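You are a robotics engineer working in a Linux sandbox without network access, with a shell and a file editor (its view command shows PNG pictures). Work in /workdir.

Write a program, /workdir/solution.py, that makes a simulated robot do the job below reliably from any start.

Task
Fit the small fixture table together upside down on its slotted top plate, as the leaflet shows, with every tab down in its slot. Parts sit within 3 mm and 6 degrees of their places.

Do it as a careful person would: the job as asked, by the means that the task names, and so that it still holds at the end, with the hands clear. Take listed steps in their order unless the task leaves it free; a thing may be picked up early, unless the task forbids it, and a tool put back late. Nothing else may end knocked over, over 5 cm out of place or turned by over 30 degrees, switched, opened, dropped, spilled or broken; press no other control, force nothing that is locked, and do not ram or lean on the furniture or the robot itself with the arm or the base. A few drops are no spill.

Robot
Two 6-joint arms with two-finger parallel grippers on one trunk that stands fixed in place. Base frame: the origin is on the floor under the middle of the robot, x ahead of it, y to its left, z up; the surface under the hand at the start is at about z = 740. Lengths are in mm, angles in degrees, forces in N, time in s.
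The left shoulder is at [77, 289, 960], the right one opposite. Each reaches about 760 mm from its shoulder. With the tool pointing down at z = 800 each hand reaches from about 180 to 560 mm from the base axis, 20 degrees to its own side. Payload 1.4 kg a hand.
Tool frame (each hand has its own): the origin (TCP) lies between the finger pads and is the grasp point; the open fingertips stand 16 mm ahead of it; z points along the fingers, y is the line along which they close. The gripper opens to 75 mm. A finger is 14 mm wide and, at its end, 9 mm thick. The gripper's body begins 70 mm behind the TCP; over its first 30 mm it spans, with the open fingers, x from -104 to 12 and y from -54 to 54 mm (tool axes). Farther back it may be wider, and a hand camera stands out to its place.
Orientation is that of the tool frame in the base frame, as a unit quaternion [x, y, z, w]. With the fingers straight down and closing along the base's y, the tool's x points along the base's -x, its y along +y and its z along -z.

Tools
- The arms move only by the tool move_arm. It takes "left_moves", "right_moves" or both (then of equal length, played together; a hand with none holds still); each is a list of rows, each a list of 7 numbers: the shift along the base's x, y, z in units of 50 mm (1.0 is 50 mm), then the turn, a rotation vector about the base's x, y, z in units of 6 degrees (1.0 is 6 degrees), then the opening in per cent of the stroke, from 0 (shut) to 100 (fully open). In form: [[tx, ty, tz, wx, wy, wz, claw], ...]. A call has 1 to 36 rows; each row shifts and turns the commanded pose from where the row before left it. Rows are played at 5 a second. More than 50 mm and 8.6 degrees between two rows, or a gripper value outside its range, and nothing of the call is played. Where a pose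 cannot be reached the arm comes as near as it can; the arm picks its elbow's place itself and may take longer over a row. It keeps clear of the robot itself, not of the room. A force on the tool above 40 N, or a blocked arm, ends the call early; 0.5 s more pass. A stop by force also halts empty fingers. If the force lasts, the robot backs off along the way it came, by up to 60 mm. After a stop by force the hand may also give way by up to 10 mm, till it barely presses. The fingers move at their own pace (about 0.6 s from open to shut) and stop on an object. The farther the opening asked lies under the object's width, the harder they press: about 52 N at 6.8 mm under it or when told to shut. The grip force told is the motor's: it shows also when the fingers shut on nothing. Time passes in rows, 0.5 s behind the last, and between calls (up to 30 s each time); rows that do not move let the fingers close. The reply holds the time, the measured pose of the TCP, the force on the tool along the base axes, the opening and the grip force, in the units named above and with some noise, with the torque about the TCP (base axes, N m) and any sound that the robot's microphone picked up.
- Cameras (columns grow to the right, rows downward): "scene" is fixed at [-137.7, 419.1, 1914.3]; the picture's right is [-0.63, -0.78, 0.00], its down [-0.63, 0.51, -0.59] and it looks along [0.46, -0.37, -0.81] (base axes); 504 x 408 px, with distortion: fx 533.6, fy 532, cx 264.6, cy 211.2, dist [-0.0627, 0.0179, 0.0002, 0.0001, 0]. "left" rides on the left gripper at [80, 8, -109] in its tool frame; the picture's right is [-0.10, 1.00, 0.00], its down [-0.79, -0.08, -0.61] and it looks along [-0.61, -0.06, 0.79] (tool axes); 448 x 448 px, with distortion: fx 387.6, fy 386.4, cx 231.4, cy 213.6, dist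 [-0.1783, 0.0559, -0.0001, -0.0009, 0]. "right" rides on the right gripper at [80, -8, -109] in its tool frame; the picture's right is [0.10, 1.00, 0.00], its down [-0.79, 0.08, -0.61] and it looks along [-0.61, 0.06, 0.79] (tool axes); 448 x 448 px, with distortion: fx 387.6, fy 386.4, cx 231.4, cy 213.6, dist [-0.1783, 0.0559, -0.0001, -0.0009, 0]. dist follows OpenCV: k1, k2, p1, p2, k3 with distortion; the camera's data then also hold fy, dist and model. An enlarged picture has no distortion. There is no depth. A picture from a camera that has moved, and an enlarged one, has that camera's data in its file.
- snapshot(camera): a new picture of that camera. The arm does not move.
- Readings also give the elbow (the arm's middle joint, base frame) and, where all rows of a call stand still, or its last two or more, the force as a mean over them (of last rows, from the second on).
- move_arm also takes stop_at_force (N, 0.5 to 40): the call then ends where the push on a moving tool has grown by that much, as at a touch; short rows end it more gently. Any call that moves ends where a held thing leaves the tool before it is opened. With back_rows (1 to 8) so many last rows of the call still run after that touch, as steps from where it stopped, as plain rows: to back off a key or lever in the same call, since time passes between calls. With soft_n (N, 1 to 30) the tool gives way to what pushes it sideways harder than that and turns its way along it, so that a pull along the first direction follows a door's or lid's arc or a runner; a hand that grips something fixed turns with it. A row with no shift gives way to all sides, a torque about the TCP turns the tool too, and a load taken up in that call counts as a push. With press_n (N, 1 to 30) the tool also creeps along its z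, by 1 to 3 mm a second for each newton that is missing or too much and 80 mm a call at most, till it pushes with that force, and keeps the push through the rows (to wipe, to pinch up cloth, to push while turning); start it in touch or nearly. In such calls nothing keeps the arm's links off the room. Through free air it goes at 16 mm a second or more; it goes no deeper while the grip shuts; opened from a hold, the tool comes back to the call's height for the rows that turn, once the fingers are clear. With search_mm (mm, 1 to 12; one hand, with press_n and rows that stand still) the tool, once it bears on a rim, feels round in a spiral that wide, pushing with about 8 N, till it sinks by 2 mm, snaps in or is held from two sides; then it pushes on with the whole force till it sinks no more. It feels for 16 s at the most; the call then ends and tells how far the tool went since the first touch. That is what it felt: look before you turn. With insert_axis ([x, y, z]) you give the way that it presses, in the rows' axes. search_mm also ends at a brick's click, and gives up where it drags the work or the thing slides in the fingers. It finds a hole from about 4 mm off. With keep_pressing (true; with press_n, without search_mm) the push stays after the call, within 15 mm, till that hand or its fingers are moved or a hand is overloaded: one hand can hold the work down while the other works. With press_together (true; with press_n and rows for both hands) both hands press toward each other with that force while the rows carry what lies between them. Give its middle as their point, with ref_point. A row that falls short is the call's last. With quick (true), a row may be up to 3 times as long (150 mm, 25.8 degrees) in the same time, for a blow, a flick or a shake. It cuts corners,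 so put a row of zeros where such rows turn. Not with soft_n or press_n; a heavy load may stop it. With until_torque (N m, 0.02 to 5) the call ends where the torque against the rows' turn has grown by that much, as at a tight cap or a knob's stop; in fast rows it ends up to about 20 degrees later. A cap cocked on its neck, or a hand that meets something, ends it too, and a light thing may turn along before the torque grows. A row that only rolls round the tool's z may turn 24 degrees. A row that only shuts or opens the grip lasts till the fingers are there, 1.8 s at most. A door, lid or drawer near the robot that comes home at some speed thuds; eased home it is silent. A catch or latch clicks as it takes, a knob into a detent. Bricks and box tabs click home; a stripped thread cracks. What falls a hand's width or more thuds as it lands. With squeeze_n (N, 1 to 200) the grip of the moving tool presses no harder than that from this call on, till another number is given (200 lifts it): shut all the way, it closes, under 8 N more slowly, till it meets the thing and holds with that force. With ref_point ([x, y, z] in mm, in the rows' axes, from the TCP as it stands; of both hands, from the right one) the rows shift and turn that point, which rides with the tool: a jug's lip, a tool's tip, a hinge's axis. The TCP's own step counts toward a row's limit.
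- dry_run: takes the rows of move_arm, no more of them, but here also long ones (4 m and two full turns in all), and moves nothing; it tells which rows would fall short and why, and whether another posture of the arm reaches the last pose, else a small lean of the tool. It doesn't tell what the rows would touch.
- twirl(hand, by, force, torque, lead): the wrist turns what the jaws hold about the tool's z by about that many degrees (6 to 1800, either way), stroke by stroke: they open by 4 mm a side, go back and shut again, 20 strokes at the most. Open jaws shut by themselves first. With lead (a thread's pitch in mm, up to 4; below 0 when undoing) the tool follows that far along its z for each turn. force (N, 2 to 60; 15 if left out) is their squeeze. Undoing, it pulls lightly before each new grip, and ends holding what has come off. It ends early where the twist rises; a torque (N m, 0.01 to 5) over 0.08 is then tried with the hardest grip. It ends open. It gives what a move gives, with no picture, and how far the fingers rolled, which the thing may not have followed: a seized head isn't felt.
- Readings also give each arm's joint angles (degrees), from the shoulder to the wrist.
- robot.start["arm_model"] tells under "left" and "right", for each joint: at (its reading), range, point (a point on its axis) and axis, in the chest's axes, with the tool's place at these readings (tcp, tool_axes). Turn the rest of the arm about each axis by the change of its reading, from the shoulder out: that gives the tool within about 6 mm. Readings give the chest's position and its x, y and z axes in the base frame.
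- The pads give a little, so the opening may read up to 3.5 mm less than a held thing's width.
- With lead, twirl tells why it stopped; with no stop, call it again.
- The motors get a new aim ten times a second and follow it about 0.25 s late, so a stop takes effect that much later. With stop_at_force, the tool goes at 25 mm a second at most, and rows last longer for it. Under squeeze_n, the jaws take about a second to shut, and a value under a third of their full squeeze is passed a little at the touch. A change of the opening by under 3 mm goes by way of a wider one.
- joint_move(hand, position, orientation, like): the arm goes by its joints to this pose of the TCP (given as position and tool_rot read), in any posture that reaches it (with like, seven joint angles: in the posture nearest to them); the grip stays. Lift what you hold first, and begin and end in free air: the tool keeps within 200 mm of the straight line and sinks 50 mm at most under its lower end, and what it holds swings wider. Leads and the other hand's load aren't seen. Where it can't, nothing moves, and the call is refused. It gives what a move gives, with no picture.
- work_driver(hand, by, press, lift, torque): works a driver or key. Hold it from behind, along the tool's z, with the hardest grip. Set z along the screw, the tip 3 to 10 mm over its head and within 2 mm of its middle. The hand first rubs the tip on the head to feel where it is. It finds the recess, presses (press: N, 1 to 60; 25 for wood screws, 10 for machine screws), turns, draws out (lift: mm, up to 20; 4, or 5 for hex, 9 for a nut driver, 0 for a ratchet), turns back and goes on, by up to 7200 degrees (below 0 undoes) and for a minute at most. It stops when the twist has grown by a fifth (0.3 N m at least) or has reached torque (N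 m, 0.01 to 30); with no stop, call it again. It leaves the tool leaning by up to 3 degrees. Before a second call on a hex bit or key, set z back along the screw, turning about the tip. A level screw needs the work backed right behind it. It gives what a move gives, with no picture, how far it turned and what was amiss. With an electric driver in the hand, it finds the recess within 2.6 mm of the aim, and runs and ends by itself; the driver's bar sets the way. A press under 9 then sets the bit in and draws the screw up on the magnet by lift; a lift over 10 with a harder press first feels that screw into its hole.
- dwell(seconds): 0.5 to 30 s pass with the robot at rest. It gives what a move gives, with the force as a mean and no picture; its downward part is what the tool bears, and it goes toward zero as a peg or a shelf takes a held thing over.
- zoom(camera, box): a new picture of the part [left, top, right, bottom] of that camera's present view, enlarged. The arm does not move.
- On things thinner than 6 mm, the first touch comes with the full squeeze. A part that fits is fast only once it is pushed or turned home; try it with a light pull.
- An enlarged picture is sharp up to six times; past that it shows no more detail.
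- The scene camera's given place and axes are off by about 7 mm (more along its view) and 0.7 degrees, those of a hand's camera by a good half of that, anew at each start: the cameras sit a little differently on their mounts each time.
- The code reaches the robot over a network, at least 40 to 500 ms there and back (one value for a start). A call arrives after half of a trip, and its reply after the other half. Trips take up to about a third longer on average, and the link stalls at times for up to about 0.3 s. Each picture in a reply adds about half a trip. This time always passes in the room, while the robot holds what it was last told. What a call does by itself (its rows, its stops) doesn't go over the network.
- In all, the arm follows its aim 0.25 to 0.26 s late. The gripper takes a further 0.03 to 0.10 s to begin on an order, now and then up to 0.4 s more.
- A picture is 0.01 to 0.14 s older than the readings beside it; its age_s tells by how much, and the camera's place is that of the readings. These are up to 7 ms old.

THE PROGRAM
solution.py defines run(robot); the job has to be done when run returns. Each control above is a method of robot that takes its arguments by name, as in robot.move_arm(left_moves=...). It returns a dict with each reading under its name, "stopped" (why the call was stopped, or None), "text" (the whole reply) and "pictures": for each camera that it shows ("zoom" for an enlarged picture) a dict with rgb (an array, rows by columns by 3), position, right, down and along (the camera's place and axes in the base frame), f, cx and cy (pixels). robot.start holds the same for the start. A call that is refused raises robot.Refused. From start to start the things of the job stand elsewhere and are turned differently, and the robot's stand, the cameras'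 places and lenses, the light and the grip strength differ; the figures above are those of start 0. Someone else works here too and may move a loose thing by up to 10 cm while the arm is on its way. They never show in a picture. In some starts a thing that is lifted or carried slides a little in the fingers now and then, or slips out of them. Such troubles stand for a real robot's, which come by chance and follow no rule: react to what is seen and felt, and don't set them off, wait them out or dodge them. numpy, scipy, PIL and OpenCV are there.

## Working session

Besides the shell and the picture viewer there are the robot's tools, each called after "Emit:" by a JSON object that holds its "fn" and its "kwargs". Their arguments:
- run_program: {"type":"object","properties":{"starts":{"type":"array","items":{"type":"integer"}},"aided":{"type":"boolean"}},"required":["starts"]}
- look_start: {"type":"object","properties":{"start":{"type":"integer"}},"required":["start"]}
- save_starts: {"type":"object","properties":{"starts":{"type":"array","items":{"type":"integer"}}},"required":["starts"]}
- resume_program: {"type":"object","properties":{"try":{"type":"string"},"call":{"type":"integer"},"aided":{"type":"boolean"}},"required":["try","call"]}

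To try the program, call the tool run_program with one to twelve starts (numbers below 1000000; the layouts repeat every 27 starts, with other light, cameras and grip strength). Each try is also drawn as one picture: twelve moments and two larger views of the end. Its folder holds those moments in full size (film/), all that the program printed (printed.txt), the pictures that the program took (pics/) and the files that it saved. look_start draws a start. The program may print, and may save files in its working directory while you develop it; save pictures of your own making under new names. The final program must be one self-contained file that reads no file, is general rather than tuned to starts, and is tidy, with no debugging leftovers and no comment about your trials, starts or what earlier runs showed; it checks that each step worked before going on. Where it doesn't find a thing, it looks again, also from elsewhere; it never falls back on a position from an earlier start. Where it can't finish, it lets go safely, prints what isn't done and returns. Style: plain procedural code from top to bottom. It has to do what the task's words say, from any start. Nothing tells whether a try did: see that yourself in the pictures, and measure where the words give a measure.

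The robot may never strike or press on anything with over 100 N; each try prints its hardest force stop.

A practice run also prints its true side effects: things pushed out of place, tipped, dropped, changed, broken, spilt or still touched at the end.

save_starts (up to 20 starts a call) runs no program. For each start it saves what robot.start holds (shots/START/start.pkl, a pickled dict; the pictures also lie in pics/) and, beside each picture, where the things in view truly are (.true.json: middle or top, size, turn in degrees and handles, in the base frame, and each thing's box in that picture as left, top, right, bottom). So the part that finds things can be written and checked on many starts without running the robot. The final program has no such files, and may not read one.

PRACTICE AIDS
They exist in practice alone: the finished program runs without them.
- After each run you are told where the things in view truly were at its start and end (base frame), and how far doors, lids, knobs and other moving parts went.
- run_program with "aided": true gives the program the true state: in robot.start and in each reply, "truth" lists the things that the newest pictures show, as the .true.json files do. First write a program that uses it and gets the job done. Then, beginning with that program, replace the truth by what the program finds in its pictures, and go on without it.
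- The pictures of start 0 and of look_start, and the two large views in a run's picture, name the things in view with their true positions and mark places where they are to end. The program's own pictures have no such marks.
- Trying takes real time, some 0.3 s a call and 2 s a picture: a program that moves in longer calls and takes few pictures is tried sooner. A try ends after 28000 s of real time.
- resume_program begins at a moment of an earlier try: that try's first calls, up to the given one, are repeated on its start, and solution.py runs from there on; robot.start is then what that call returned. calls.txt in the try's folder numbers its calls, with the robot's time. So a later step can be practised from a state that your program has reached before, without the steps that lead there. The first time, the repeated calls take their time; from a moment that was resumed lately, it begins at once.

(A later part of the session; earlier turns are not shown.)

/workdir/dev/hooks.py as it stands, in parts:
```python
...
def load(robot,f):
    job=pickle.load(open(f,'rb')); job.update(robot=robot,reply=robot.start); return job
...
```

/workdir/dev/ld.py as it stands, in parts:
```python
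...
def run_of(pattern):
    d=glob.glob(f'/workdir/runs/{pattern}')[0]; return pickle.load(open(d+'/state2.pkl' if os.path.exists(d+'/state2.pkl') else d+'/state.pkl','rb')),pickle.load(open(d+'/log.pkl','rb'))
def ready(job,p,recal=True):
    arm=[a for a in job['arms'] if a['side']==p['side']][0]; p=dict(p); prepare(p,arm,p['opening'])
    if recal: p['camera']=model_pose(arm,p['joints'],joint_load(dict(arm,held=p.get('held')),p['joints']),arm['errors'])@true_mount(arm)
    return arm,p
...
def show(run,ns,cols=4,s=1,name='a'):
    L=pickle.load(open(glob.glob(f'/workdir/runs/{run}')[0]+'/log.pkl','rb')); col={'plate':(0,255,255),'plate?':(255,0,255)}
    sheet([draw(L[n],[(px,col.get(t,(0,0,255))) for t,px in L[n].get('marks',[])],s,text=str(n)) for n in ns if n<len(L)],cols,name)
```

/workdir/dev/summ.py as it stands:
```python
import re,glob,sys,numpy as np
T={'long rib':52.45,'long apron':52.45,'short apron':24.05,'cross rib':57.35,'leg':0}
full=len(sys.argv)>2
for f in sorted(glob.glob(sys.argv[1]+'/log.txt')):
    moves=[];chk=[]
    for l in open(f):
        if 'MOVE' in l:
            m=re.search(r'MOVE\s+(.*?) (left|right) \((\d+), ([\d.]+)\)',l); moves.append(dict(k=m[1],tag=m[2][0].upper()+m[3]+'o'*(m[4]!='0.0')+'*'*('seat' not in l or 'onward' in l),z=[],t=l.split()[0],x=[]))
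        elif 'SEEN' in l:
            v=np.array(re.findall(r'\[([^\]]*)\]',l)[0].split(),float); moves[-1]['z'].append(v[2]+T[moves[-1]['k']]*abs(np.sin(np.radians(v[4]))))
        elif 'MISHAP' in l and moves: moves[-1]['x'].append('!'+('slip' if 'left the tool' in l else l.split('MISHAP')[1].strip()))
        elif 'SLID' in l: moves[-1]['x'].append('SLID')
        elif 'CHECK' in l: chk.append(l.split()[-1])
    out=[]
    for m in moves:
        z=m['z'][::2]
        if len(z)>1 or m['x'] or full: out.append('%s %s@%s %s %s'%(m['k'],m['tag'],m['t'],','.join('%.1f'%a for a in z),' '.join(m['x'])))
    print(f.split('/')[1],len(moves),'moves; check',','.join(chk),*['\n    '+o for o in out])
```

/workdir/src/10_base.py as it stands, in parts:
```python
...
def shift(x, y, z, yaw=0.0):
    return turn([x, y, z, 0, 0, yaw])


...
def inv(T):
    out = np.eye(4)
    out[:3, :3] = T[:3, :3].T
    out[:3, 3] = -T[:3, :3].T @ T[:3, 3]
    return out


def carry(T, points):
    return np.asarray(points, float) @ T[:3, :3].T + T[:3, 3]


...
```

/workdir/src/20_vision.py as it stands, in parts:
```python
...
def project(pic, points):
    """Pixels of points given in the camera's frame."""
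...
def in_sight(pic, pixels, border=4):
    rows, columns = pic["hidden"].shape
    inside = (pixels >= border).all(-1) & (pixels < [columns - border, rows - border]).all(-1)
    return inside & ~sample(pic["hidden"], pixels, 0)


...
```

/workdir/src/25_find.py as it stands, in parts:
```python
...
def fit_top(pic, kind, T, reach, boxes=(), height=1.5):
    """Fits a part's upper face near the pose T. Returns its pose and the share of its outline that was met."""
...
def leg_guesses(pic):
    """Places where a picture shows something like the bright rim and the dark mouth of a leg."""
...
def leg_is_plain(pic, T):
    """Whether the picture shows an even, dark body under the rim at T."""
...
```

Emit:
{"fn": "run_program", "kwargs": {"starts": [15,17,21,23,24,25,26,11,14,1]}}

```text
start 15: the program ran to its end; ended at 1698 s after 728 calls; force stops 0; side effects: none; picture: runs/032_start15/film.png
truly, at the start (base frame, mm): long rib middle [454.0, 357.0, 767.0], turned 0.0 degrees; long rib middle [454.0, 311.0, 767.0], turned 0.0 degrees; cross rib middle [494.0, -75.0, 767.0], turned 0.0 degrees; cross rib middle [494.0, -115.0, 767.0], turned 0.0 degrees; cross rib middle [494.0, -155.0, 767.0], turned 0.0 degrees; cross rib middle [494.0, -195.0, 767.0], turned 0.0 degrees; long apron middle [454.0, 449.0, 767.0], turned 0.0 degrees; long apron middle [454.0, 403.0, 767.0], turned 0.0 degrees; short apron middle [494.0, -235.0, 767.0], turned 0.0 degrees; short apron middle [494.0, -275.0, 767.0], turned 0.0 degrees; square leg middle [286.0, 0.0, 785.0], turned -50.0 degrees; square leg middle [269.0, -80.0, 785.0], turned 76.0 degrees; square leg middle [372.0, -206.0, 785.0], turned -108.0 degrees; square leg middle [284.0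, -242.0, 785.0], turned -157.0 degrees; slotted top plate middle [439.0, 110.0, 743.0], turned -90.0 degrees; drive roll middle [359.0, -525.0, 746.0], turned -90.0 degrees
truly, at the end (base frame, mm): long rib middle [478.0, 110.0, 761.0], turned -90.0 degrees; long rib middle [400.0, 110.0, 761.0], turned -90.0 degrees; cross rib middle [439.0, 188.0, 761.0], turned 0.0 degrees; cross rib middle [439.0, 84.0, 761.0], turned 0.0 degrees; cross rib middle [439.0, 31.0, 761.0], turned 0.0 degrees; cross rib middle [439.0, 136.0, 761.0], turned 0.0 degrees; long apron middle [515.0, 110.0, 761.0], turned -90.0 degrees; long apron middle [363.0, 110.0, 761.0], turned -90.0 degrees; short apron middle [493.0, -244.0, 777.0], turned 0.0 degrees; short apron middle [439.0, -6.0, 761.0], turned 0.0 degrees; square leg middle [286.0, 0.0, 785.0], turned -50.0 degrees; square leg middle [269.0, -80.0, 785.0], turned 76.0 degrees; square leg middle [284.0, -336.0, 785.0], turned -89.0 degrees; drive roll middle [359.0, -525.0, 746.0], turned -90.0 degrees; drive roll middle [359.0, -605.0, 746.0], turned -90.0 degrees; pressure arm middle [446.0, -550.0, 754.0], turned -86.0 degrees
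342 s: a pose is out of the right arm's reach
643 s: the fingers closed on no cross rib
1450 s: the fingers closed on no short apron
1559 s: a short apron does not go into a groove
1580 s: a short apron does not go into a groove
1600 s: a short apron does not go into a groove
1621 s: a short apron does not go into a groove
1641 s: a short apron does not go into a groove
1661 s: a short apron does not go into a groove
1681 s: a short apron does not go into a groove
Not fitted: short apron, leg, leg, leg, leg

start 17: the program ran to its end; ended at 576 s after 319 calls; force stops 0; side effects: none; picture: runs/032_start17/film.png
truly, at the start (base frame, mm): long rib middle [454.0, 307.0, 767.0], turned 0.0 degrees; long rib middle [454.0, 261.0, 767.0], turned 0.0 degrees; cross rib middle [494.0, -125.0, 767.0], turned 0.0 degrees; cross rib middle [494.0, -165.0, 767.0], turned 0.0 degrees; cross rib middle [494.0, -205.0, 767.0], turned 0.0 degrees; cross rib middle [494.0, -245.0, 767.0], turned 0.0 degrees; long apron middle [454.0, 399.0, 767.0], turned 0.0 degrees; long apron middle [454.0, 353.0, 767.0], turned 0.0 degrees; short apron middle [494.0, -285.0, 767.0], turned 0.0 degrees; short apron middle [494.0, -325.0, 767.0], turned 0.0 degrees; square leg middle [367.0, -307.0, 785.0], turned 99.0 degrees; square leg middle [431.0, -421.0, 785.0], turned -41.0 degrees; square leg middle [374.0, -185.0, 785.0], turned 97.0 degrees; square leg middle [358.0, -391.0, 785.0], turned 97.0 degrees; drive roll middle [359.0, -575.0, 746.0], turned -90.0 degrees; slotted top plate middle [439.0, 60.0, 743.0], turned -90.0 degrees
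truly, at the end (base frame, mm): long rib middle [478.0, 60.0, 761.0], turned -90.0 degrees; long rib middle [400.0, 60.0, 761.0], turned -90.0 degrees; cross rib middle [439.0, 139.0, 761.0], turned 0.0 degrees; cross rib middle [439.0, -18.0, 761.0], turned 0.0 degrees; cross rib middle [439.0, 34.0, 761.0], turned 0.0 degrees; cross rib middle [508.0, -247.0, 764.0], turned -11.0 degrees; long apron middle [454.0, 399.0, 767.0], turned 0.0 degrees; long apron middle [454.0, 353.0, 767.0], turned 0.0 degrees; short apron middle [494.0, -285.0, 767.0], turned 0.0 degrees; short apron middle [494.0, -325.0, 767.0], turned 0.0 degrees; square leg middle [367.0, -307.0, 785.0], turned 99.0 degrees; square leg middle [431.0, -421.0, 785.0], turned -41.0 degrees; square leg middle [374.0, -185.0, 785.0], turned 97.0 degrees; square leg middle [358.0, -391.0, 785.0], turned 97.0 degrees; drive roll middle [359.0, -575.0, 746.0], turned -90.0 degrees; drive roll middle [359.0, -655.0, 746.0], turned -90.0 degrees
347 s: the right arm was stopped: stopped in row 12 (right hand): the held thing left the tool; the commanded pose is now the measured one
356 s: a cross rib is not where it was
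421 s: the fingers closed on no cross rib
494 s: the fingers closed on no cross rib
563 s: the fingers closed on no cross rib
Not fitted: cross rib, long apron, long apron, short apron, short apron, leg, leg, leg, leg

start 21: the program ran to its end; ended at 784 s after 397 calls; force stops 0; side effects: none; picture: runs/032_start21/film.png
truly, at the start (base frame, mm): long rib middle [454.0, 257.0, 767.0], turned 0.0 degrees; long rib middle [454.0, 211.0, 767.0], turned 0.0 degrees; cross rib middle [494.0, -175.0, 767.0], turned 0.0 degrees; cross rib middle [494.0, -215.0, 767.0], turned 0.0 degrees; cross rib middle [494.0, -255.0, 767.0], turned 0.0 degrees; cross rib middle [494.0, -295.0, 767.0], turned 0.0 degrees; long apron middle [454.0, 349.0, 767.0], turned 0.0 degrees; long apron middle [454.0, 303.0, 767.0], turned 0.0 degrees; short apron middle [494.0, -335.0, 767.0], turned 0.0 degrees; short apron middle [494.0, -375.0, 767.0], turned 0.0 degrees; square leg middle [572.0, -34.0, 785.0], turned -35.0 degrees; square leg middle [335.0, -260.0, 785.0], turned -54.0 degrees; square leg middle [314.0, -180.0, 785.0], turned -27.0 degrees; square leg middle [531.0, -428.0, 785.0], turned -77.0 degrees; drive roll middle [359.0, -625.0, 746.0], turned -90.0 degrees; pressure arm middle [446.0, -650.0, 754.0], turned -86.0 degrees
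truly, at the end (base frame, mm): long rib middle [400.0, 10.0, 761.0], turned -90.0 degrees; long rib middle [478.0, 10.0, 761.0], turned -90.0 degrees; cross rib middle [439.0, 88.0, 761.0], turned 0.0 degrees; cross rib middle [439.0, -69.0, 761.0], turned 0.0 degrees; cross rib middle [439.0, 36.0, 761.0], turned 0.0 degrees; cross rib middle [439.0, -16.0, 761.0], turned 0.0 degrees; long apron middle [515.0, 10.0, 761.0], turned -90.0 degrees; long apron middle [363.0, 10.0, 761.0], turned -90.0 degrees; short apron middle [439.0, -106.0, 761.0], turned 0.0 degrees; short apron middle [439.0, 126.0, 761.0], turned 0.0 degrees; square leg middle [496.0, 107.0, 791.0], turned 0.0 degrees; square leg middle [382.0, 107.0, 791.0], turned 0.0 degrees; square leg middle [381.0, -88.0, 791.0], turned -90.0 degrees; square leg middle [496.0, -88.0, 791.0], turned -90.0 degrees; drive roll middle [359.0, -625.0, 746.0], turned -90.0 degrees; drive roll middle [359.0, -705.0, 746.0], turned -90.0 degrees
The table is put together.

start 23: the program ran to its end; ended at 894 s after 389 calls; force stops 0; side effects: none; picture: runs/032_start23/film.png
truly, at the start (base frame, mm): long rib middle [504.0, 257.0, 767.0], turned 0.0 degrees; long rib middle [504.0, 211.0, 767.0], turned 0.0 degrees; cross rib middle [544.0, -175.0, 767.0], turned 0.0 degrees; cross rib middle [544.0, -215.0, 767.0], turned 0.0 degrees; cross rib middle [544.0, -255.0, 767.0], turned 0.0 degrees; cross rib middle [544.0, -295.0, 767.0], turned 0.0 degrees; long apron middle [504.0, 349.0, 767.0], turned 0.0 degrees; long apron middle [504.0, 303.0, 767.0], turned 0.0 degrees; short apron middle [544.0, -335.0, 767.0], turned 0.0 degrees; short apron middle [544.0, -375.0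, 767.0], turned 0.0 degrees; square leg middle [343.0, -113.0, 785.0], turned -91.0 degrees; square leg middle [395.0, -298.0, 785.0], turned 53.0 degrees; square leg middle [352.0, -200.0, 785.0], turned -138.0 degrees; square leg middle [327.0, -335.0, 785.0], turned 56.0 degrees; drive roll middle [409.0, -625.0, 746.0], turned -90.0 degrees; slotted top plate middle [489.0, 10.0, 743.0], turned -90.0 degrees
truly, at the end (base frame, mm): long rib middle [528.0, 10.0, 761.0], turned -90.0 degrees; long rib middle [450.0, 10.0, 761.0], turned -90.0 degrees; cross rib middle [489.0, 88.0, 761.0], turned 0.0 degrees; cross rib middle [489.0, -16.0, 761.0], turned 0.0 degrees; cross rib middle [489.0, 36.0, 761.0], turned 0.0 degrees; cross rib middle [489.0, -69.0, 761.0], turned 0.0 degrees; long apron middle [565.0, 10.0, 761.0], turned -90.0 degrees; long apron middle [413.0, 10.0, 761.0], turned -90.0 degrees; short apron middle [489.0, -106.0, 761.0], turned 0.0 degrees; short apron middle [489.0, 126.0, 761.0], turned 0.0 degrees; square leg middle [431.0, 108.0, 791.0], turned 0.0 degrees; square leg middle [546.0, -88.0, 791.0], turned 0.0 degrees; square leg middle [546.0, 107.0, 791.0], turned -90.0 degrees; square leg middle [432.0, -88.0, 791.0], turned 90.0 degrees; drive roll middle [409.0, -625.0, 746.0], turned -90.0 degrees; drive roll middle [409.0, -705.0, 746.0], turned -90.0 degrees
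The table is put together.

start 24: the program ran to its end; ended at 817 s after 391 calls; force stops 0; side effects: none; picture: runs/032_start24/film.png
truly, at the start (base frame, mm): long rib middle [454.0, 257.0, 767.0], turned 0.0 degrees; long rib middle [454.0, 211.0, 767.0], turned 0.0 degrees; cross rib middle [494.0, -175.0, 767.0], turned 0.0 degrees; cross rib middle [494.0, -215.0, 767.0], turned 0.0 degrees; cross rib middle [494.0, -255.0, 767.0], turned 0.0 degrees; cross rib middle [494.0, -295.0, 767.0], turned 0.0 degrees; long apron middle [454.0, 349.0, 767.0], turned 0.0 degrees; long apron middle [454.0, 303.0, 767.0], turned 0.0 degrees; short apron middle [494.0, -335.0, 767.0], turned 0.0 degrees; short apron middle [494.0, -375.0, 767.0], turned 0.0 degrees; square leg middle [318.0, -164.0, 785.0], turned -112.0 degrees; square leg middle [285.0, -432.0, 785.0], turned 28.0 degrees; square leg middle [340.0, -317.0, 785.0], turned -161.0 degrees; square leg middle [390.0, -477.0, 785.0], turned -42.0 degrees; drive roll middle [359.0, -625.0, 746.0], turned -90.0 degrees; drive roll middle [359.0, -705.0, 746.0], turned -90.0 degrees
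truly, at the end (base frame, mm): long rib middle [400.0, 10.0, 761.0], turned -90.0 degrees; long rib middle [478.0, 10.0, 761.0], turned -90.0 degrees; cross rib middle [439.0, -69.0, 761.0], turned 0.0 degrees; cross rib middle [439.0, 89.0, 761.0], turned 0.0 degrees; cross rib middle [439.0, 36.0, 761.0], turned 0.0 degrees; cross rib middle [439.0, -16.0, 761.0], turned 0.0 degrees; long apron middle [515.0, 10.0, 761.0], turned -90.0 degrees; long apron middle [363.0, 10.0, 761.0], turned -90.0 degrees; short apron middle [439.0, -106.0, 761.0], turned 0.0 degrees; short apron middle [439.0, 126.0, 761.0], turned 0.0 degrees; square leg middle [497.0, 107.0, 791.0], turned -90.0 degrees; square leg middle [381.0, -88.0, 791.0], turned 90.0 degrees; square leg middle [496.0, -88.0, 791.0], turned 180.0 degrees; drive roll middle [359.0, -625.0, 746.0], turned -90.0 degrees; drive roll middle [359.0, -705.0, 746.0], turned -90.0 degrees; pressure arm middle [446.0, -650.0, 754.0], turned -86.0 degrees
The table is put together.

start 25: the program ran to its end; ended at 1066 s after 488 calls; force stops 0; side effects: none; picture: runs/032_start25/film.png
truly, at the start (base frame, mm): long rib middle [404.0, 307.0, 767.0], turned 0.0 degrees; long rib middle [404.0, 261.0, 767.0], turned 0.0 degrees; cross rib middle [444.0, -125.0, 767.0], turned 0.0 degrees; cross rib middle [444.0, -165.0, 767.0], turned 0.0 degrees; cross rib middle [444.0, -205.0, 767.0], turned 0.0 degrees; cross rib middle [444.0, -245.0, 767.0], turned 0.0 degrees; long apron middle [404.0, 399.0, 767.0], turned 0.0 degrees; long apron middle [404.0, 353.0, 767.0], turned 0.0 degrees; short apron middle [444.0, -285.0, 767.0], turned 0.0 degrees; short apron middle [444.0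, -325.0, 767.0], turned 0.0 degrees; square leg middle [256.0, -338.0, 785.0], turned 35.0 degrees; square leg middle [224.0, 45.0, 785.0], turned -15.0 degrees; square leg middle [323.0, -115.0, 785.0], turned 132.0 degrees; square leg middle [231.0, -251.0, 785.0], turned -97.0 degrees; drive roll middle [309.0, -575.0, 746.0], turned -90.0 degrees; slotted top plate middle [389.0, 60.0, 743.0], turned -90.0 degrees
truly, at the end (base frame, mm): long rib middle [428.0, 60.0, 761.0], turned -90.0 degrees; long rib middle [350.0, 60.0, 761.0], turned -90.0 degrees; cross rib middle [389.0, 34.0, 761.0], turned 0.0 degrees; cross rib middle [389.0, 86.0, 761.0], turned 0.0 degrees; cross rib middle [389.0, 139.0, 761.0], turned 0.0 degrees; cross rib middle [389.0, -18.0, 761.0], turned 0.0 degrees; long apron middle [465.0, 60.0, 761.0], turned -90.0 degrees; long apron middle [313.0, 60.0, 761.0], turned -90.0 degrees; short apron middle [389.0, 176.0, 761.0], turned 0.0 degrees; short apron middle [389.0, -56.0, 761.0], turned 0.0 degrees; square leg middle [446.0, -38.0, 791.0], turned 90.0 degrees; square leg middle [332.0, 157.0, 791.0], turned 0.0 degrees; square leg middle [446.0, 157.0, 791.0], turned 180.0 degrees; square leg middle [331.0, -37.0, 791.0], turned -90.0 degrees; drive roll middle [309.0, -575.0, 746.0], turned -90.0 degrees; pressure arm middle [396.0, -600.0, 754.0], turned -86.0 degrees
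781 s: the fingers did not get down over a leg
The table is put together.

start 26: the program ran to its end; ended at 1107 s after 536 calls; force stops 0; side effects: none; picture: runs/032_start26/film.png
truly, at the start (base frame, mm): long rib middle [504.0, 357.0, 767.0], turned 0.0 degrees; long rib middle [504.0, 311.0, 767.0], turned 0.0 degrees; cross rib middle [544.0, -75.0, 767.0], turned 0.0 degrees; cross rib middle [544.0, -115.0, 767.0], turned 0.0 degrees; cross rib middle [544.0, -155.0, 767.0], turned 0.0 degrees; cross rib middle [544.0, -195.0, 767.0], turned 0.0 degrees; long apron middle [504.0, 449.0, 767.0], turned 0.0 degrees; long apron middle [504.0, 403.0, 767.0], turned 0.0 degrees; short apron middle [544.0, -235.0, 767.0], turned 0.0 degrees; short apron middle [544.0, -275.0, 767.0], turned 0.0 degrees; square leg middle [342.0, -119.0, 785.0], turned 176.0 degrees; square leg middle [340.0, 31.0, 785.0], turned 24.0 degrees; square leg middle [418.0, -264.0, 785.0], turned 4.0 degrees; square leg middle [413.0, -176.0, 785.0], turned -110.0 degrees; drive roll middle [409.0, -525.0, 746.0], turned -90.0 degrees; drive roll middle [409.0, -605.0, 746.0], turned -90.0 degrees
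truly, at the end (base frame, mm): long rib middle [528.0, 110.0, 761.0], turned -90.0 degrees; long rib middle [450.0, 110.0, 761.0], turned -90.0 degrees; cross rib middle [489.0, 189.0, 761.0], turned 0.0 degrees; cross rib middle [489.0, 84.0, 761.0], turned 0.0 degrees; cross rib middle [489.0, 32.0, 761.0], turned 0.0 degrees; cross rib middle [489.0, 136.0, 761.0], turned 0.0 degrees; long apron middle [413.0, 110.0, 761.0], turned -90.0 degrees; long apron middle [565.0, 110.0, 761.0], turned -90.0 degrees; short apron middle [489.0, 226.0, 761.0], turned 0.0 degrees; short apron middle [489.0, -6.0, 761.0], turned 0.0 degrees; square leg middle [431.0, 207.0, 791.0], turned -90.0 degrees; square leg middle [546.0, 207.0, 791.0], turned 90.0 degrees; square leg middle [431.0, 12.0, 791.0], turned 0.0 degrees; square leg middle [547.0, 12.0, 791.0], turned -90.0 degrees; drive roll middle [409.0, -525.0, 746.0], turned -90.0 degrees; drive roll middle [409.0, -605.0, 746.0], turned -90.0 degrees
378 s: the right arm was stopped: stopped in row 10 (right hand): the held thing left the tool; the commanded pose is now the measured one
498 s: the right arm was stopped: stopped in row 10 (right hand): the held thing left the tool; the commanded pose is now the measured one
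518 s: the right arm was stopped: stopped in row 9 (right hand): the held thing left the tool; the commanded pose is now the measured one
The table is put together.

start 11: the program ran to its end; ended at 1116 s after 467 calls; force stops 0; side effects: none; picture: runs/032_start11/film.png
truly, at the start (base frame, mm): long rib middle [454.0, 307.0, 767.0], turned 0.0 degrees; long rib middle [454.0, 261.0, 767.0], turned 0.0 degrees; cross rib middle [494.0, -125.0, 767.0], turned 0.0 degrees; cross rib middle [494.0, -165.0, 767.0], turned 0.0 degrees; cross rib middle [494.0, -205.0, 767.0], turned 0.0 degrees; cross rib middle [494.0, -245.0, 767.0], turned 0.0 degrees; long apron middle [454.0, 399.0, 767.0], turned 0.0 degrees; long apron middle [454.0, 353.0, 767.0], turned 0.0 degrees; short apron middle [494.0, -285.0, 767.0], turned 0.0 degrees; short apron middle [494.0, -325.0, 767.0], turned 0.0 degrees; square leg middle [567.0, -17.0, 785.0], turned -73.0 degrees; square leg middle [291.0, 80.0, 785.0], turned -113.0 degrees; square leg middle [388.0, -119.0, 785.0], turned -5.0 degrees; square leg middle [272.0, -51.0, 785.0], turned -133.0 degrees; slotted top plate middle [439.0, 60.0, 743.0], turned -90.0 degrees; drive roll middle [359.0, -575.0, 746.0], turned -90.0 degrees
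truly, at the end (base frame, mm): long rib middle [478.0, 60.0, 761.0], turned -90.0 degrees; long rib middle [400.0, 60.0, 761.0], turned -90.0 degrees; cross rib middle [439.0, 86.0, 761.0], turned 0.0 degrees; cross rib middle [439.0, -18.0, 761.0], turned 0.0 degrees; cross rib middle [439.0, 139.0, 761.0], turned 0.0 degrees; cross rib middle [439.0, 34.0, 761.0], turned 0.0 degrees; long apron middle [515.0, 60.0, 761.0], turned -90.0 degrees; long apron middle [363.0, 60.0, 761.0], turned -90.0 degrees; short apron middle [439.0, -56.0, 761.0], turned 0.0 degrees; short apron middle [439.0, 176.0, 761.0], turned 0.0 degrees; square leg middle [497.0, -38.0, 791.0], turned -90.0 degrees; square leg middle [496.0, 158.0, 791.0], turned -90.0 degrees; square leg middle [381.0, -38.0, 791.0], turned 0.0 degrees; square leg middle [381.0, 158.0, 791.0], turned -90.0 degrees; drive roll middle [359.0, -575.0, 746.0], turned -90.0 degrees; drive roll middle [359.0, -655.0, 746.0], turned -90.0 degrees
448 s: the right arm was stopped: stopped in row 9 (right hand): the held thing left the tool; the commanded pose is now the measured one
The table is put together.

start 14: the program ran to its end; ended at 1624 s after 688 calls; force stops 0; side effects: none; picture: runs/032_start14/film.png
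truly, at the start (base frame, mm): long rib middle [454.0, 207.0, 767.0], turned 0.0 degrees; long rib middle [454.0, 161.0, 767.0], turned 0.0 degrees; cross rib middle [494.0, -225.0, 767.0], turned 0.0 degrees; cross rib middle [494.0, -265.0, 767.0], turned 0.0 degrees; cross rib middle [494.0, -305.0, 767.0], turned 0.0 degrees; cross rib middle [494.0, -345.0, 767.0], turned 0.0 degrees; long apron middle [454.0, 299.0, 767.0], turned 0.0 degrees; long apron middle [454.0, 253.0, 767.0], turned 0.0 degrees; short apron middle [494.0, -385.0, 767.0], turned 0.0 degrees; short apron middle [494.0, -425.0, 767.0], turned 0.0 degrees; square leg middle [285.0, -95.0, 785.0], turned -140.0 degrees; square leg middle [284.0, -219.0, 785.0], turned 175.0 degrees; square leg middle [335.0, -505.0, 785.0], turned -178.0 degrees; square leg middle [672.0, -443.0, 785.0], turned 50.0 degrees; drive roll middle [359.0, -675.0, 746.0], turned -90.0 degrees; drive roll middle [359.0, -755.0, 746.0], turned -90.0 degrees
truly, at the end (base frame, mm): long rib middle [400.0, -40.0, 761.0], turned -90.0 degrees; long rib middle [478.0, -40.0, 761.0], turned -90.0 degrees; cross rib middle [439.0, 39.0, 761.0], turned 0.0 degrees; cross rib middle [439.0, -14.0, 761.0], turned 0.0 degrees; cross rib middle [439.0, -118.0, 761.0], turned 0.0 degrees; cross rib middle [439.0, -66.0, 761.0], turned 0.0 degrees; long apron middle [515.0, -40.0, 761.0], turned -90.0 degrees; long apron middle [363.0, -40.0, 761.0], turned -90.0 degrees; short apron middle [439.0, -156.0, 761.0], turned 0.0 degrees; short apron middle [439.0, 76.0, 761.0], turned 0.0 degrees; square leg middle [497.0, 57.0, 791.0], turned -90.0 degrees; square leg middle [382.0, -138.0, 791.0], turned 180.0 degrees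; square leg middle [497.0, -138.0, 791.0], turned -180.0 degrees; square leg middle [676.0, -445.0, 785.0], turned 51.0 degrees; pressure arm middle [446.0, -700.0, 754.0], turned -86.0 degrees; drive roll middle [359.0, -755.0, 746.0], turned -90.0 degrees
1051 s: no leg is to be seen
1178 s: the plate is not where it was
1321 s: the plate is not where it was
1461 s: the plate is not where it was
1595 s: the plate is not where it was
Not fitted: leg

start 1: the program ran to its end; ended at 1000 s after 466 calls; force stops 0; side effects: none; picture: runs/032_start1/film.png
truly, at the start (base frame, mm): long rib middle [454.0, 407.0, 767.0], turned 0.0 degrees; long rib middle [454.0, 361.0, 767.0], turned 0.0 degrees; cross rib middle [494.0, -25.0, 767.0], turned 0.0 degrees; cross rib middle [494.0, -65.0, 767.0], turned 0.0 degrees; cross rib middle [494.0, -105.0, 767.0], turned 0.0 degrees; cross rib middle [494.0, -145.0, 767.0], turned 0.0 degrees; long apron middle [454.0, 499.0, 767.0], turned 0.0 degrees; long apron middle [454.0, 453.0, 767.0], turned 0.0 degrees; short apron middle [494.0, -185.0, 767.0], turned 0.0 degrees; short apron middle [494.0, -225.0, 767.0], turned 0.0 degrees; square leg middle [313.0, 68.0, 785.0], turned -120.0 degrees; square leg middle [371.0, -157.0, 785.0], turned 38.0 degrees; square leg middle [333.0, -47.0, 785.0], turned 112.0 degrees; square leg middle [283.0, -262.0, 785.0], turned -108.0 degrees; drive roll middle [359.0, -475.0, 746.0], turned -90.0 degrees; drive roll middle [359.0, -555.0, 746.0], turned -90.0 degrees
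truly, at the end (base frame, mm): long rib middle [400.0, 160.0, 761.0], turned -90.0 degrees; long rib middle [478.0, 160.0, 761.0], turned -90.0 degrees; cross rib middle [439.0, 238.0, 761.0], turned 0.0 degrees; cross rib middle [439.0, 186.0, 761.0], turned 0.0 degrees; cross rib middle [439.0, 82.0, 761.0], turned 0.0 degrees; cross rib middle [439.0, 134.0, 761.0], turned 0.0 degrees; long apron middle [363.0, 160.0, 761.0], turned -90.0 degrees; long apron middle [515.0, 160.0, 761.0], turned -90.0 degrees; short apron middle [439.0, 276.0, 761.0], turned 0.0 degrees; short apron middle [439.0, 44.0, 761.0], turned 0.0 degrees; square leg middle [382.0, 257.0, 791.0], turned -90.0 degrees; square leg middle [496.0, 62.0, 791.0], turned 0.0 degrees; square leg middle [497.0, 257.0, 791.0], turned 180.0 degrees; square leg middle [381.0, 62.0, 791.0], turned 0.0 degrees; drive roll middle [359.0, -475.0, 746.0], turned -90.0 degrees; drive roll middle [359.0, -555.0, 746.0], turned -90.0 degrees
The table is put together.
```

```bash
cd /workdir; python dev/summ.py 'runs/032*'; grep -E "MOVE|MISHAP|call" runs/032_start14/log.txt | tail -22 | cut -c1-150
```

```text
032_start1 19 moves; check 1,0
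032_start11 18 moves; check 1,0 
    cross rib R20@428.6  !slip 
    short apron R48@707.0 0.5,-0.8 
032_start14 17 moves; check  
    long rib L20@293.2 6.8,6.9,7.1,7.4,1.7  
    leg R20@995.1 -0.8 !no leg is to be seen 
    leg R48@1108.1  !the plate is not where it was 
    leg R48@1252.3  !the plate is not where it was 
    leg R48@1394.4  !the plate is not where it was 
    leg R48@1533.3  !the plate is not where it was
032_start15 14 moves; check  
    cross rib R35@244.7 28.3,28.4 !a pose is out of the right arm's reach 
    cross rib L20@626.1  !the fingers closed on no cross rib 
    cross rib R35@747.7 14.1,13.9,13.4,29.4,29.4,29.5,29.4,12.9  
    short apron R12@1242.7 13.2,8.0,12.9,46.6,6.3,7.5  
    short apron L20@1433.2  !the fingers closed on no short apron 
    short apron R20*@1501.3  !a short apron does not go into a groove !a short apron does not go into a groove !a short apron does not go into a groove !a short apron does not go into a groove !a short apron does not go into a groove !a short apron does not go into a groove !a short apron does not go into a groove
032_start17 10 moves; check  
    cross rib R20@333.3  !slip 
    cross rib R20@351.5  !a cross rib is not where it was 
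    cross rib L20@397.4  !the fingers closed on no cross rib 
    cross rib L12@465.3  !the fingers closed on no cross rib 
    cross rib L28@537.9  !the fingers closed on no cross rib
032_start21 15 moves; check 0
032_start23 14 moves; check 0
032_start24 14 moves; check 0
032_start25 15 moves; check 0 
    cross rib R20@442.9 19.4,1.3  
    leg R20@765.6  !the fingers did not get down over a leg
032_start26 21 moves; check 3,1,1,0 
    cross rib R28*@357.0  !slip 
    cross rib R35@477.6  !slip 
    cross rib R35@503.4  !slip 
    leg L20@935.9 35.5,36.1,-0.6 
 765.6 MOVE  short apron right (28, 0.0) [ 507.2 -423. ] [447.   79.5] seat 
---- call 355
 837.8 MOVE  short apron right (20, 0.0) [ 506.9 -382. ] [ 449.2 -153.7] seat 
---- call 377
 886.3 MOVE  leg right (20, 0.0) [ 348.7 -503.6] [ 506.9 -135.6] seat 
---- call 400
 937.8 MOVE  leg left (20, 0.0) [293.5 -94.5] [506.2  59.6] seat 
---- call 424
 995.1 MOVE  leg right (20, 0.0) [ 293.6 -217.4] [ 391.8 -134.4] seat 
1050.9 MISHAP  no leg is to be seen
---- call 484
1108.1 MOVE  leg right (48, 0.0) [ 684.1 -439.2] [390.9  58.8] seat 
1177.8 MISHAP  the plate is not where it was
---- call 544
1252.3 MOVE  leg right (48, 0.0) [ 686.8 -442. ] [390.9  58.8] seat 
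1321.2 MISHAP  the plate is not where it was
---- call 602
1394.4 MOVE  leg right (48, 0.0) [ 688.5 -441.7] [390.9  58.8] seat 
1460.7 MISHAP  the plate is not where it was
---- call 660
1533.3 MOVE  leg right (48, 0.0) [ 688.4 -441.3] [390.9  58.8] seat 
1595.2 MISHAP  the plate is not where it was
```

View /workdir/runs/032_start14/film.png

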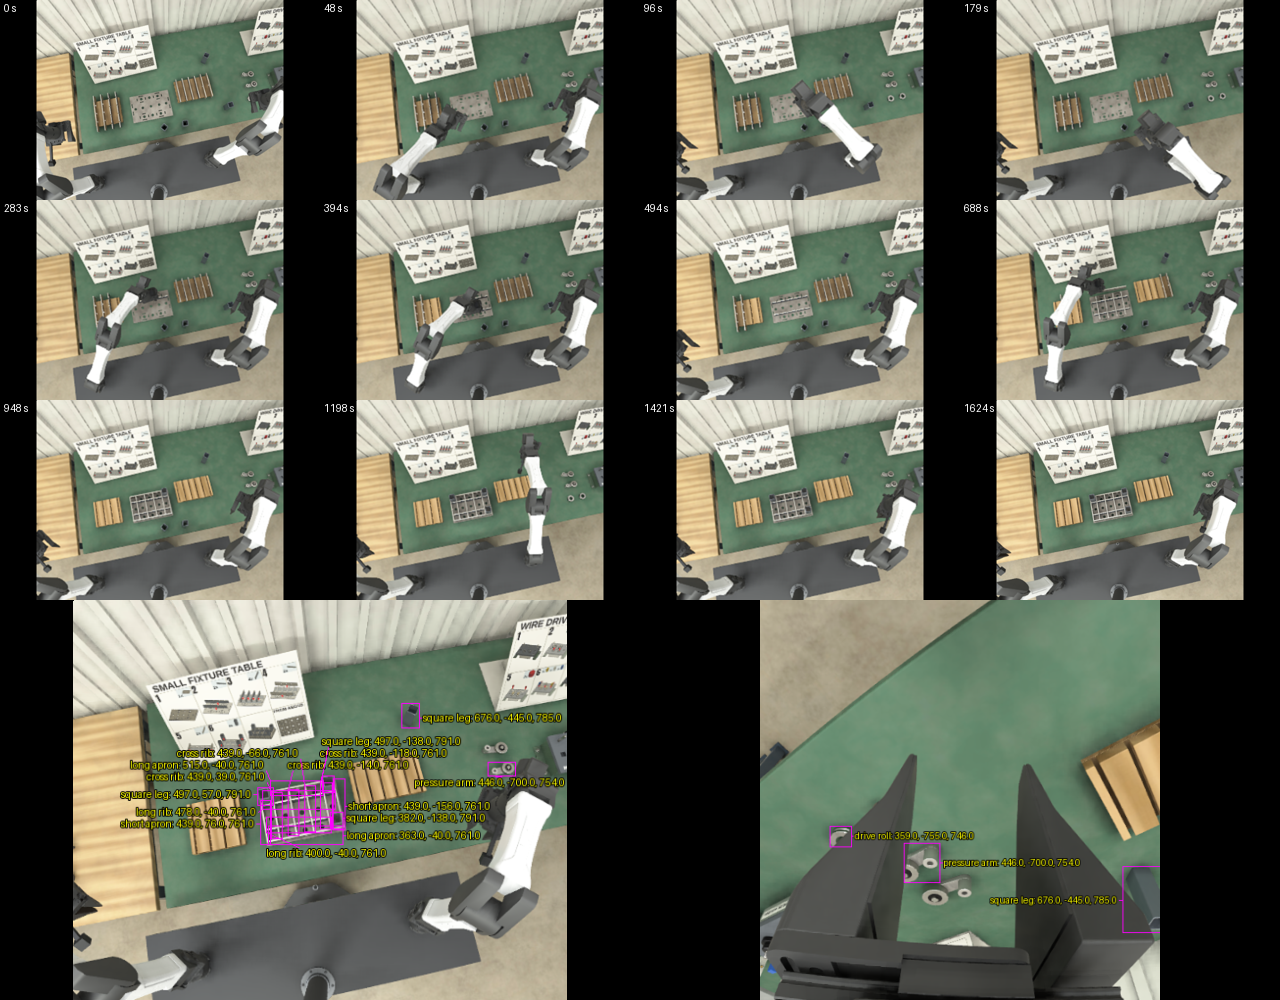

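```bash
cd /workdir; cat dev/ld.py; awk '$1>1108 && $1<1200' runs/032_start14/log.txt | cut -c1-150; python - <<'E'
import pickle,numpy as np
L=pickle.load(open('runs/032_start14/log.pkl','rb'))
print([(p['n'],p['side'][0],round(p['t'])) for p in L if p['t']<240 or 1050<p['t']<1180])
E
```

```text
import glob,pickle,sys,os,time
os.environ['OMP_NUM_THREADS']='1'
for f in sorted(glob.glob('/workdir/src/[1-8]*.py')): exec(compile(open(f).read(),f,'exec'))
np.set_printoptions(precision=2,suppress=True,linewidth=170)
def start_of(i): return pickle.load(open(f'/workdir/shots/{i}/start.pkl','rb'))
def log_of(n): return pickle.load(open(glob.glob(f'/workdir/runs/{n:03d}_*/log.pkl')[0],'rb'))
def draw(pic,items,s=2,mask=False,text=''):
    im=cv2.resize(pic['rgb'][:,:,::-1],None,fx=s,fy=s,interpolation=cv2.INTER_CUBIC)
    if mask:
        cs,_=cv2.findContours(cv2.resize(pic['hidden'].astype(np.uint8),None,fx=s,fy=s,interpolation=0),cv2.RETR_LIST,cv2.CHAIN_APPROX_NONE); cv2.drawContours(im,cs,-1,(255,0,255),1)
    for px,col in items:
        for u in px:
            if np.isfinite(u).all(): cv2.circle(im,tuple((((u+.5)*s-.5)*8).astype(int).tolist()),8,col,-1,cv2.LINE_AA,3)
    if text: cv2.putText(im,text,(3,14),0,0.45,(0,255,255),1)
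    return im
def sheet(ims,cols,name='a'):
    H=max(i.shape[0] for i in ims); W=max(i.shape[1] for i in ims); M=np.zeros((H*((len(ims)+cols-1)//cols),W*cols,3),np.uint8)
    for k,i in enumerate(ims): M[k//cols*H:k//cols*H+i.shape[0],k%cols*W:k%cols*W+i.shape[1]]=i
    cv2.imwrite(f'/workdir/view/{name}.png',M)
import json
def pic_of(run,name,arm=None,opening=5):
    f=glob.glob(f'/workdir/runs/{run}*/pics/{name}.json')[0]; p=json.load(open(f)); p['rgb']=cv2.imread(f[:-4]+'png')[:,:,::-1].copy()
    if arm:
        prepare(p,arm,opening); p['read']=camera_pose(p)@inv(arm['mount']); p['camera']=to_true(arm,p['read'])@true_mount(arm)
    return p
def run_of(pattern):
    d=glob.glob(f'/workdir/runs/{pattern}')[0]; return pickle.load(open(d+'/state2.pkl' if os.path.exists(d+'/state2.pkl') else d+'/state.pkl','rb')),pickle.load(open(d+'/log.pkl','rb'))
def ready(job,p,recal=True):
    arm=[a for a in job['arms'] if a['side']==p['side']][0]; p=dict(p); prepare(p,arm,p['opening'])
    if recal: p['camera']=model_pose(arm,p['joints'],joint_load(dict(arm,held=p.get('held')),p['joints']),arm['errors'])@true_mount(arm)
    return arm,p
def NOTE(*a): pass
def show(run,ns,cols=4,s=1,name='a'):
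    L=pickle.load(open(glob.glob(f'/workdir/runs/{run}')[0]+'/log.pkl','rb')); col={'plate':(0,255,255),'plate?':(255,0,255)}
    sheet([draw(L[n],[(px,col.get(t,(0,0,255))) for t,px in L[n].get('marks',[])],s,text=str(n)) for n in ns if n<len(L)],cols,name)
1108.1 MOVE  leg right (48, 0.0) [ 684.1 -439.2] [390.9  58.8] seat 
1140.4 inspect #136 leg 0.75 [-0.7  1.3  0.   0.   0.  -0.7] [-0.1 -0.   1.  -0.   0.1  0.1]
1144.1 there #137 0.71 [ 3.1 -1.6 -0.2 -0.1  0.  -1. ]
1147.2 above  [ 2.3  0.2  7.2  0.  -0.5  0.1]
1149.0 above2  [ 1.6 -0.   2.9  0.1 -0.5 -0. ]
1151.5 grasp  [-1.6  0.5 -0.4 -0.   0.3  0.1] 31.4
1151.5 held #138 0.29 28 [ 0.4  0.7 -0.7 -0.  -0.3  0.1]
1160.1 held #139 0.33 32 [ 0.3 -0.5 -0.8 -0.  -0.2 -0. ]
1165.0 held #140 0.31 30 [ 0.3 -0.7 -0.8  0.  -0.2 -0. ]
1165.0 plate? #140 1.00 30 [-3.5  0.6  0.2  0.  -0.1  0.2] [1.  2.2 1.1]
1165.0 plate? #140 0.39 29 [-1.9 34.7 -1.  -0.1  0.1  0.2] [0.3 1.3 0.6]
1169.6 held #141 0.31 30 [ 0.2 -0.4 -0.9  0.  -0.2 -0. ]
1169.6 plate? #141 0.90 60 [-3.8  0.4  1.2  0.1  0.  -0.1] [0.8 1.4 0.9]
1169.6 plate? #141 0.91 61 [-4.1  0.3  1.3  0.1 -0.  -0.2] [0.9 1.5 0.9]
1173.8 held #142 0.31 30 [ 0.2 -0.5 -0.9 -0.  -0.1 -0. ]
1173.8 plate? #142 0.58 15 [-3.4  7.2  0.6  0.  -0.1  0.2] [1.3 2.2 1.2]
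1173.8 plate? #142 0.39 25 [-9.1 35.1 -0.4 -0.1  0.   0.4] [1.8 2.2 1.2]
1177.8 held #143 0.27 26 [ 0.2 -1.  -0.8  0.  -0.1 -0. ]
1177.8 plate? #143 0.56 35 [-2.7  6.9  1.1  0.1 -0.   0.1] [1.2 1.8 1.1]
1177.8 plate? #143 0.88 45 [ 0.1  1.5  0.5  0.1 -0.   1. ] [2.2 1.9 1.2]
1177.8 MISHAP  the plate is not where it was
1190.8   feel  [0. 0. 0. 0. 0. 0.] -> [-1.  -1.2 -2.4 -0.1  0.3  0.1]
[(0, 'l', 6), (1, 'l', 9), (2, 'l', 12), (3, 'l', 15), (4, 'l', 18), (5, 'l', 22), (6, 'l', 25), (7, 'l', 28), (8, 'l', 42), (9, 'l', 47), (10, 'l', 52), (11, 'l', 57), (12, 'l', 62), (13, 'l', 66), (14, 'r', 80), (15, 'r', 83), (16, 'r', 86), (17, 'r', 89), (18, 'r', 92), (19, 'r', 96), (20, 'r', 98), (21, 'r', 102), (22, 'r', 116), (23, 'r', 121), (24, 'r', 126), (25, 'r', 130), (26, 'r', 135), (27, 'r', 140), (28, 'r', 169), (29, 'r', 172), (30, 'r', 175), (31, 'r', 178), (32, 'r', 181), (33, 'r', 185), (34, 'r', 188), (35, 'r', 190), (36, 'l', 197), (37, 'l', 200), (38, 'l', 202), (39, 'l', 205), (40, 'l', 208), (41, 'l', 212), (42, 'l', 215), (43, 'l', 218), (119, 'r', 1051), (120, 'r', 1059), (121, 'r', 1062), (122, 'r', 1065), (123, 'r', 1068), (124, 'r', 1071), (125, 'r', 1075), (126, 'r', 1078), (127, 'r', 1081), (128, 'l', 1087), (129, 'l', 1090), (130, 'l', 1092), (131, 'l', 1096), (132, 'l', 1098), (133, 'l', 1102), (134, 'l', 1105), (135, 'l', 1108), (136, 'r', 1140), (137, 'r', 1144), (138, 'r', 1152), (139, 'r', 1160), (140, 'r', 1165), (141, 'r', 1170), (142, 'r', 1174), (143, 'r', 1178)]
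```

```bash
cd /workdir; python - <<'E'
exec(open('dev/ld.py').read())
show('032_start14',[19,20,21,33,34,35,136,138,139,140,141,142],4,0.8)
job,L=run_of('032_start14')
for n in [14,15,16,19,20,21,28,29,33,34,35,125,126,127]:
    arm,p=ready(job,L[n]); pt=np.array([684,-439,830.]); px=project(p,carry(inv(p['camera']),[pt]))
    g=[(round(float(s),2),leg_is_plain(p,T)) for s,T in leg_guesses(p) if np.linalg.norm(T[:3,3]-pt)<25]
    f=[fit_top(p,'leg',shift(*pt,50),8)[1]]
    print(n,px,in_sight(p,px),round(np.linalg.norm(p['camera'][:3,3]-pt)),g,f)
E
```

```text
14 [[255.29 266.51]] [False] 643 [] [0.0]
15 [[113.36 259.43]] [ True] 641 [] [np.float64(0.6354166666666666)]
16 [[-29.21 226.54]] [False] 651 [] [0.0]
19 [[-204.68   76.18]] [False] 576 [] [0.0]
20 [[ 11.4  163.76]] [ True] 526 [] [np.float64(0.75)]
21 [[187.28 192.16]] [ True] 507 [] [np.float64(0.6458333333333334)]
28 [[320.77 306.17]] [False] 652 [] [0.0]
29 [[188.79 308.87]] [ True] 649 [] [np.float64(0.5833333333333334)]
33 [[-69.56 168.34]] [False] 550 [] [0.0]
34 [[106.44 221.57]] [False] 515 [] [0.0]
35 [[274.21 240.53]] [ True] 515 [] [np.float64(0.65625)]
125 [[-180.82  117.29]] [False] 577 [] [0.0]
126 [[ 21.83 200.52]] [ True] 526 [(0.17, np.True_)] [np.float64(0.7291666666666666)]
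127 [[193.22 233.11]] [False] 511 [] [0.0]
```

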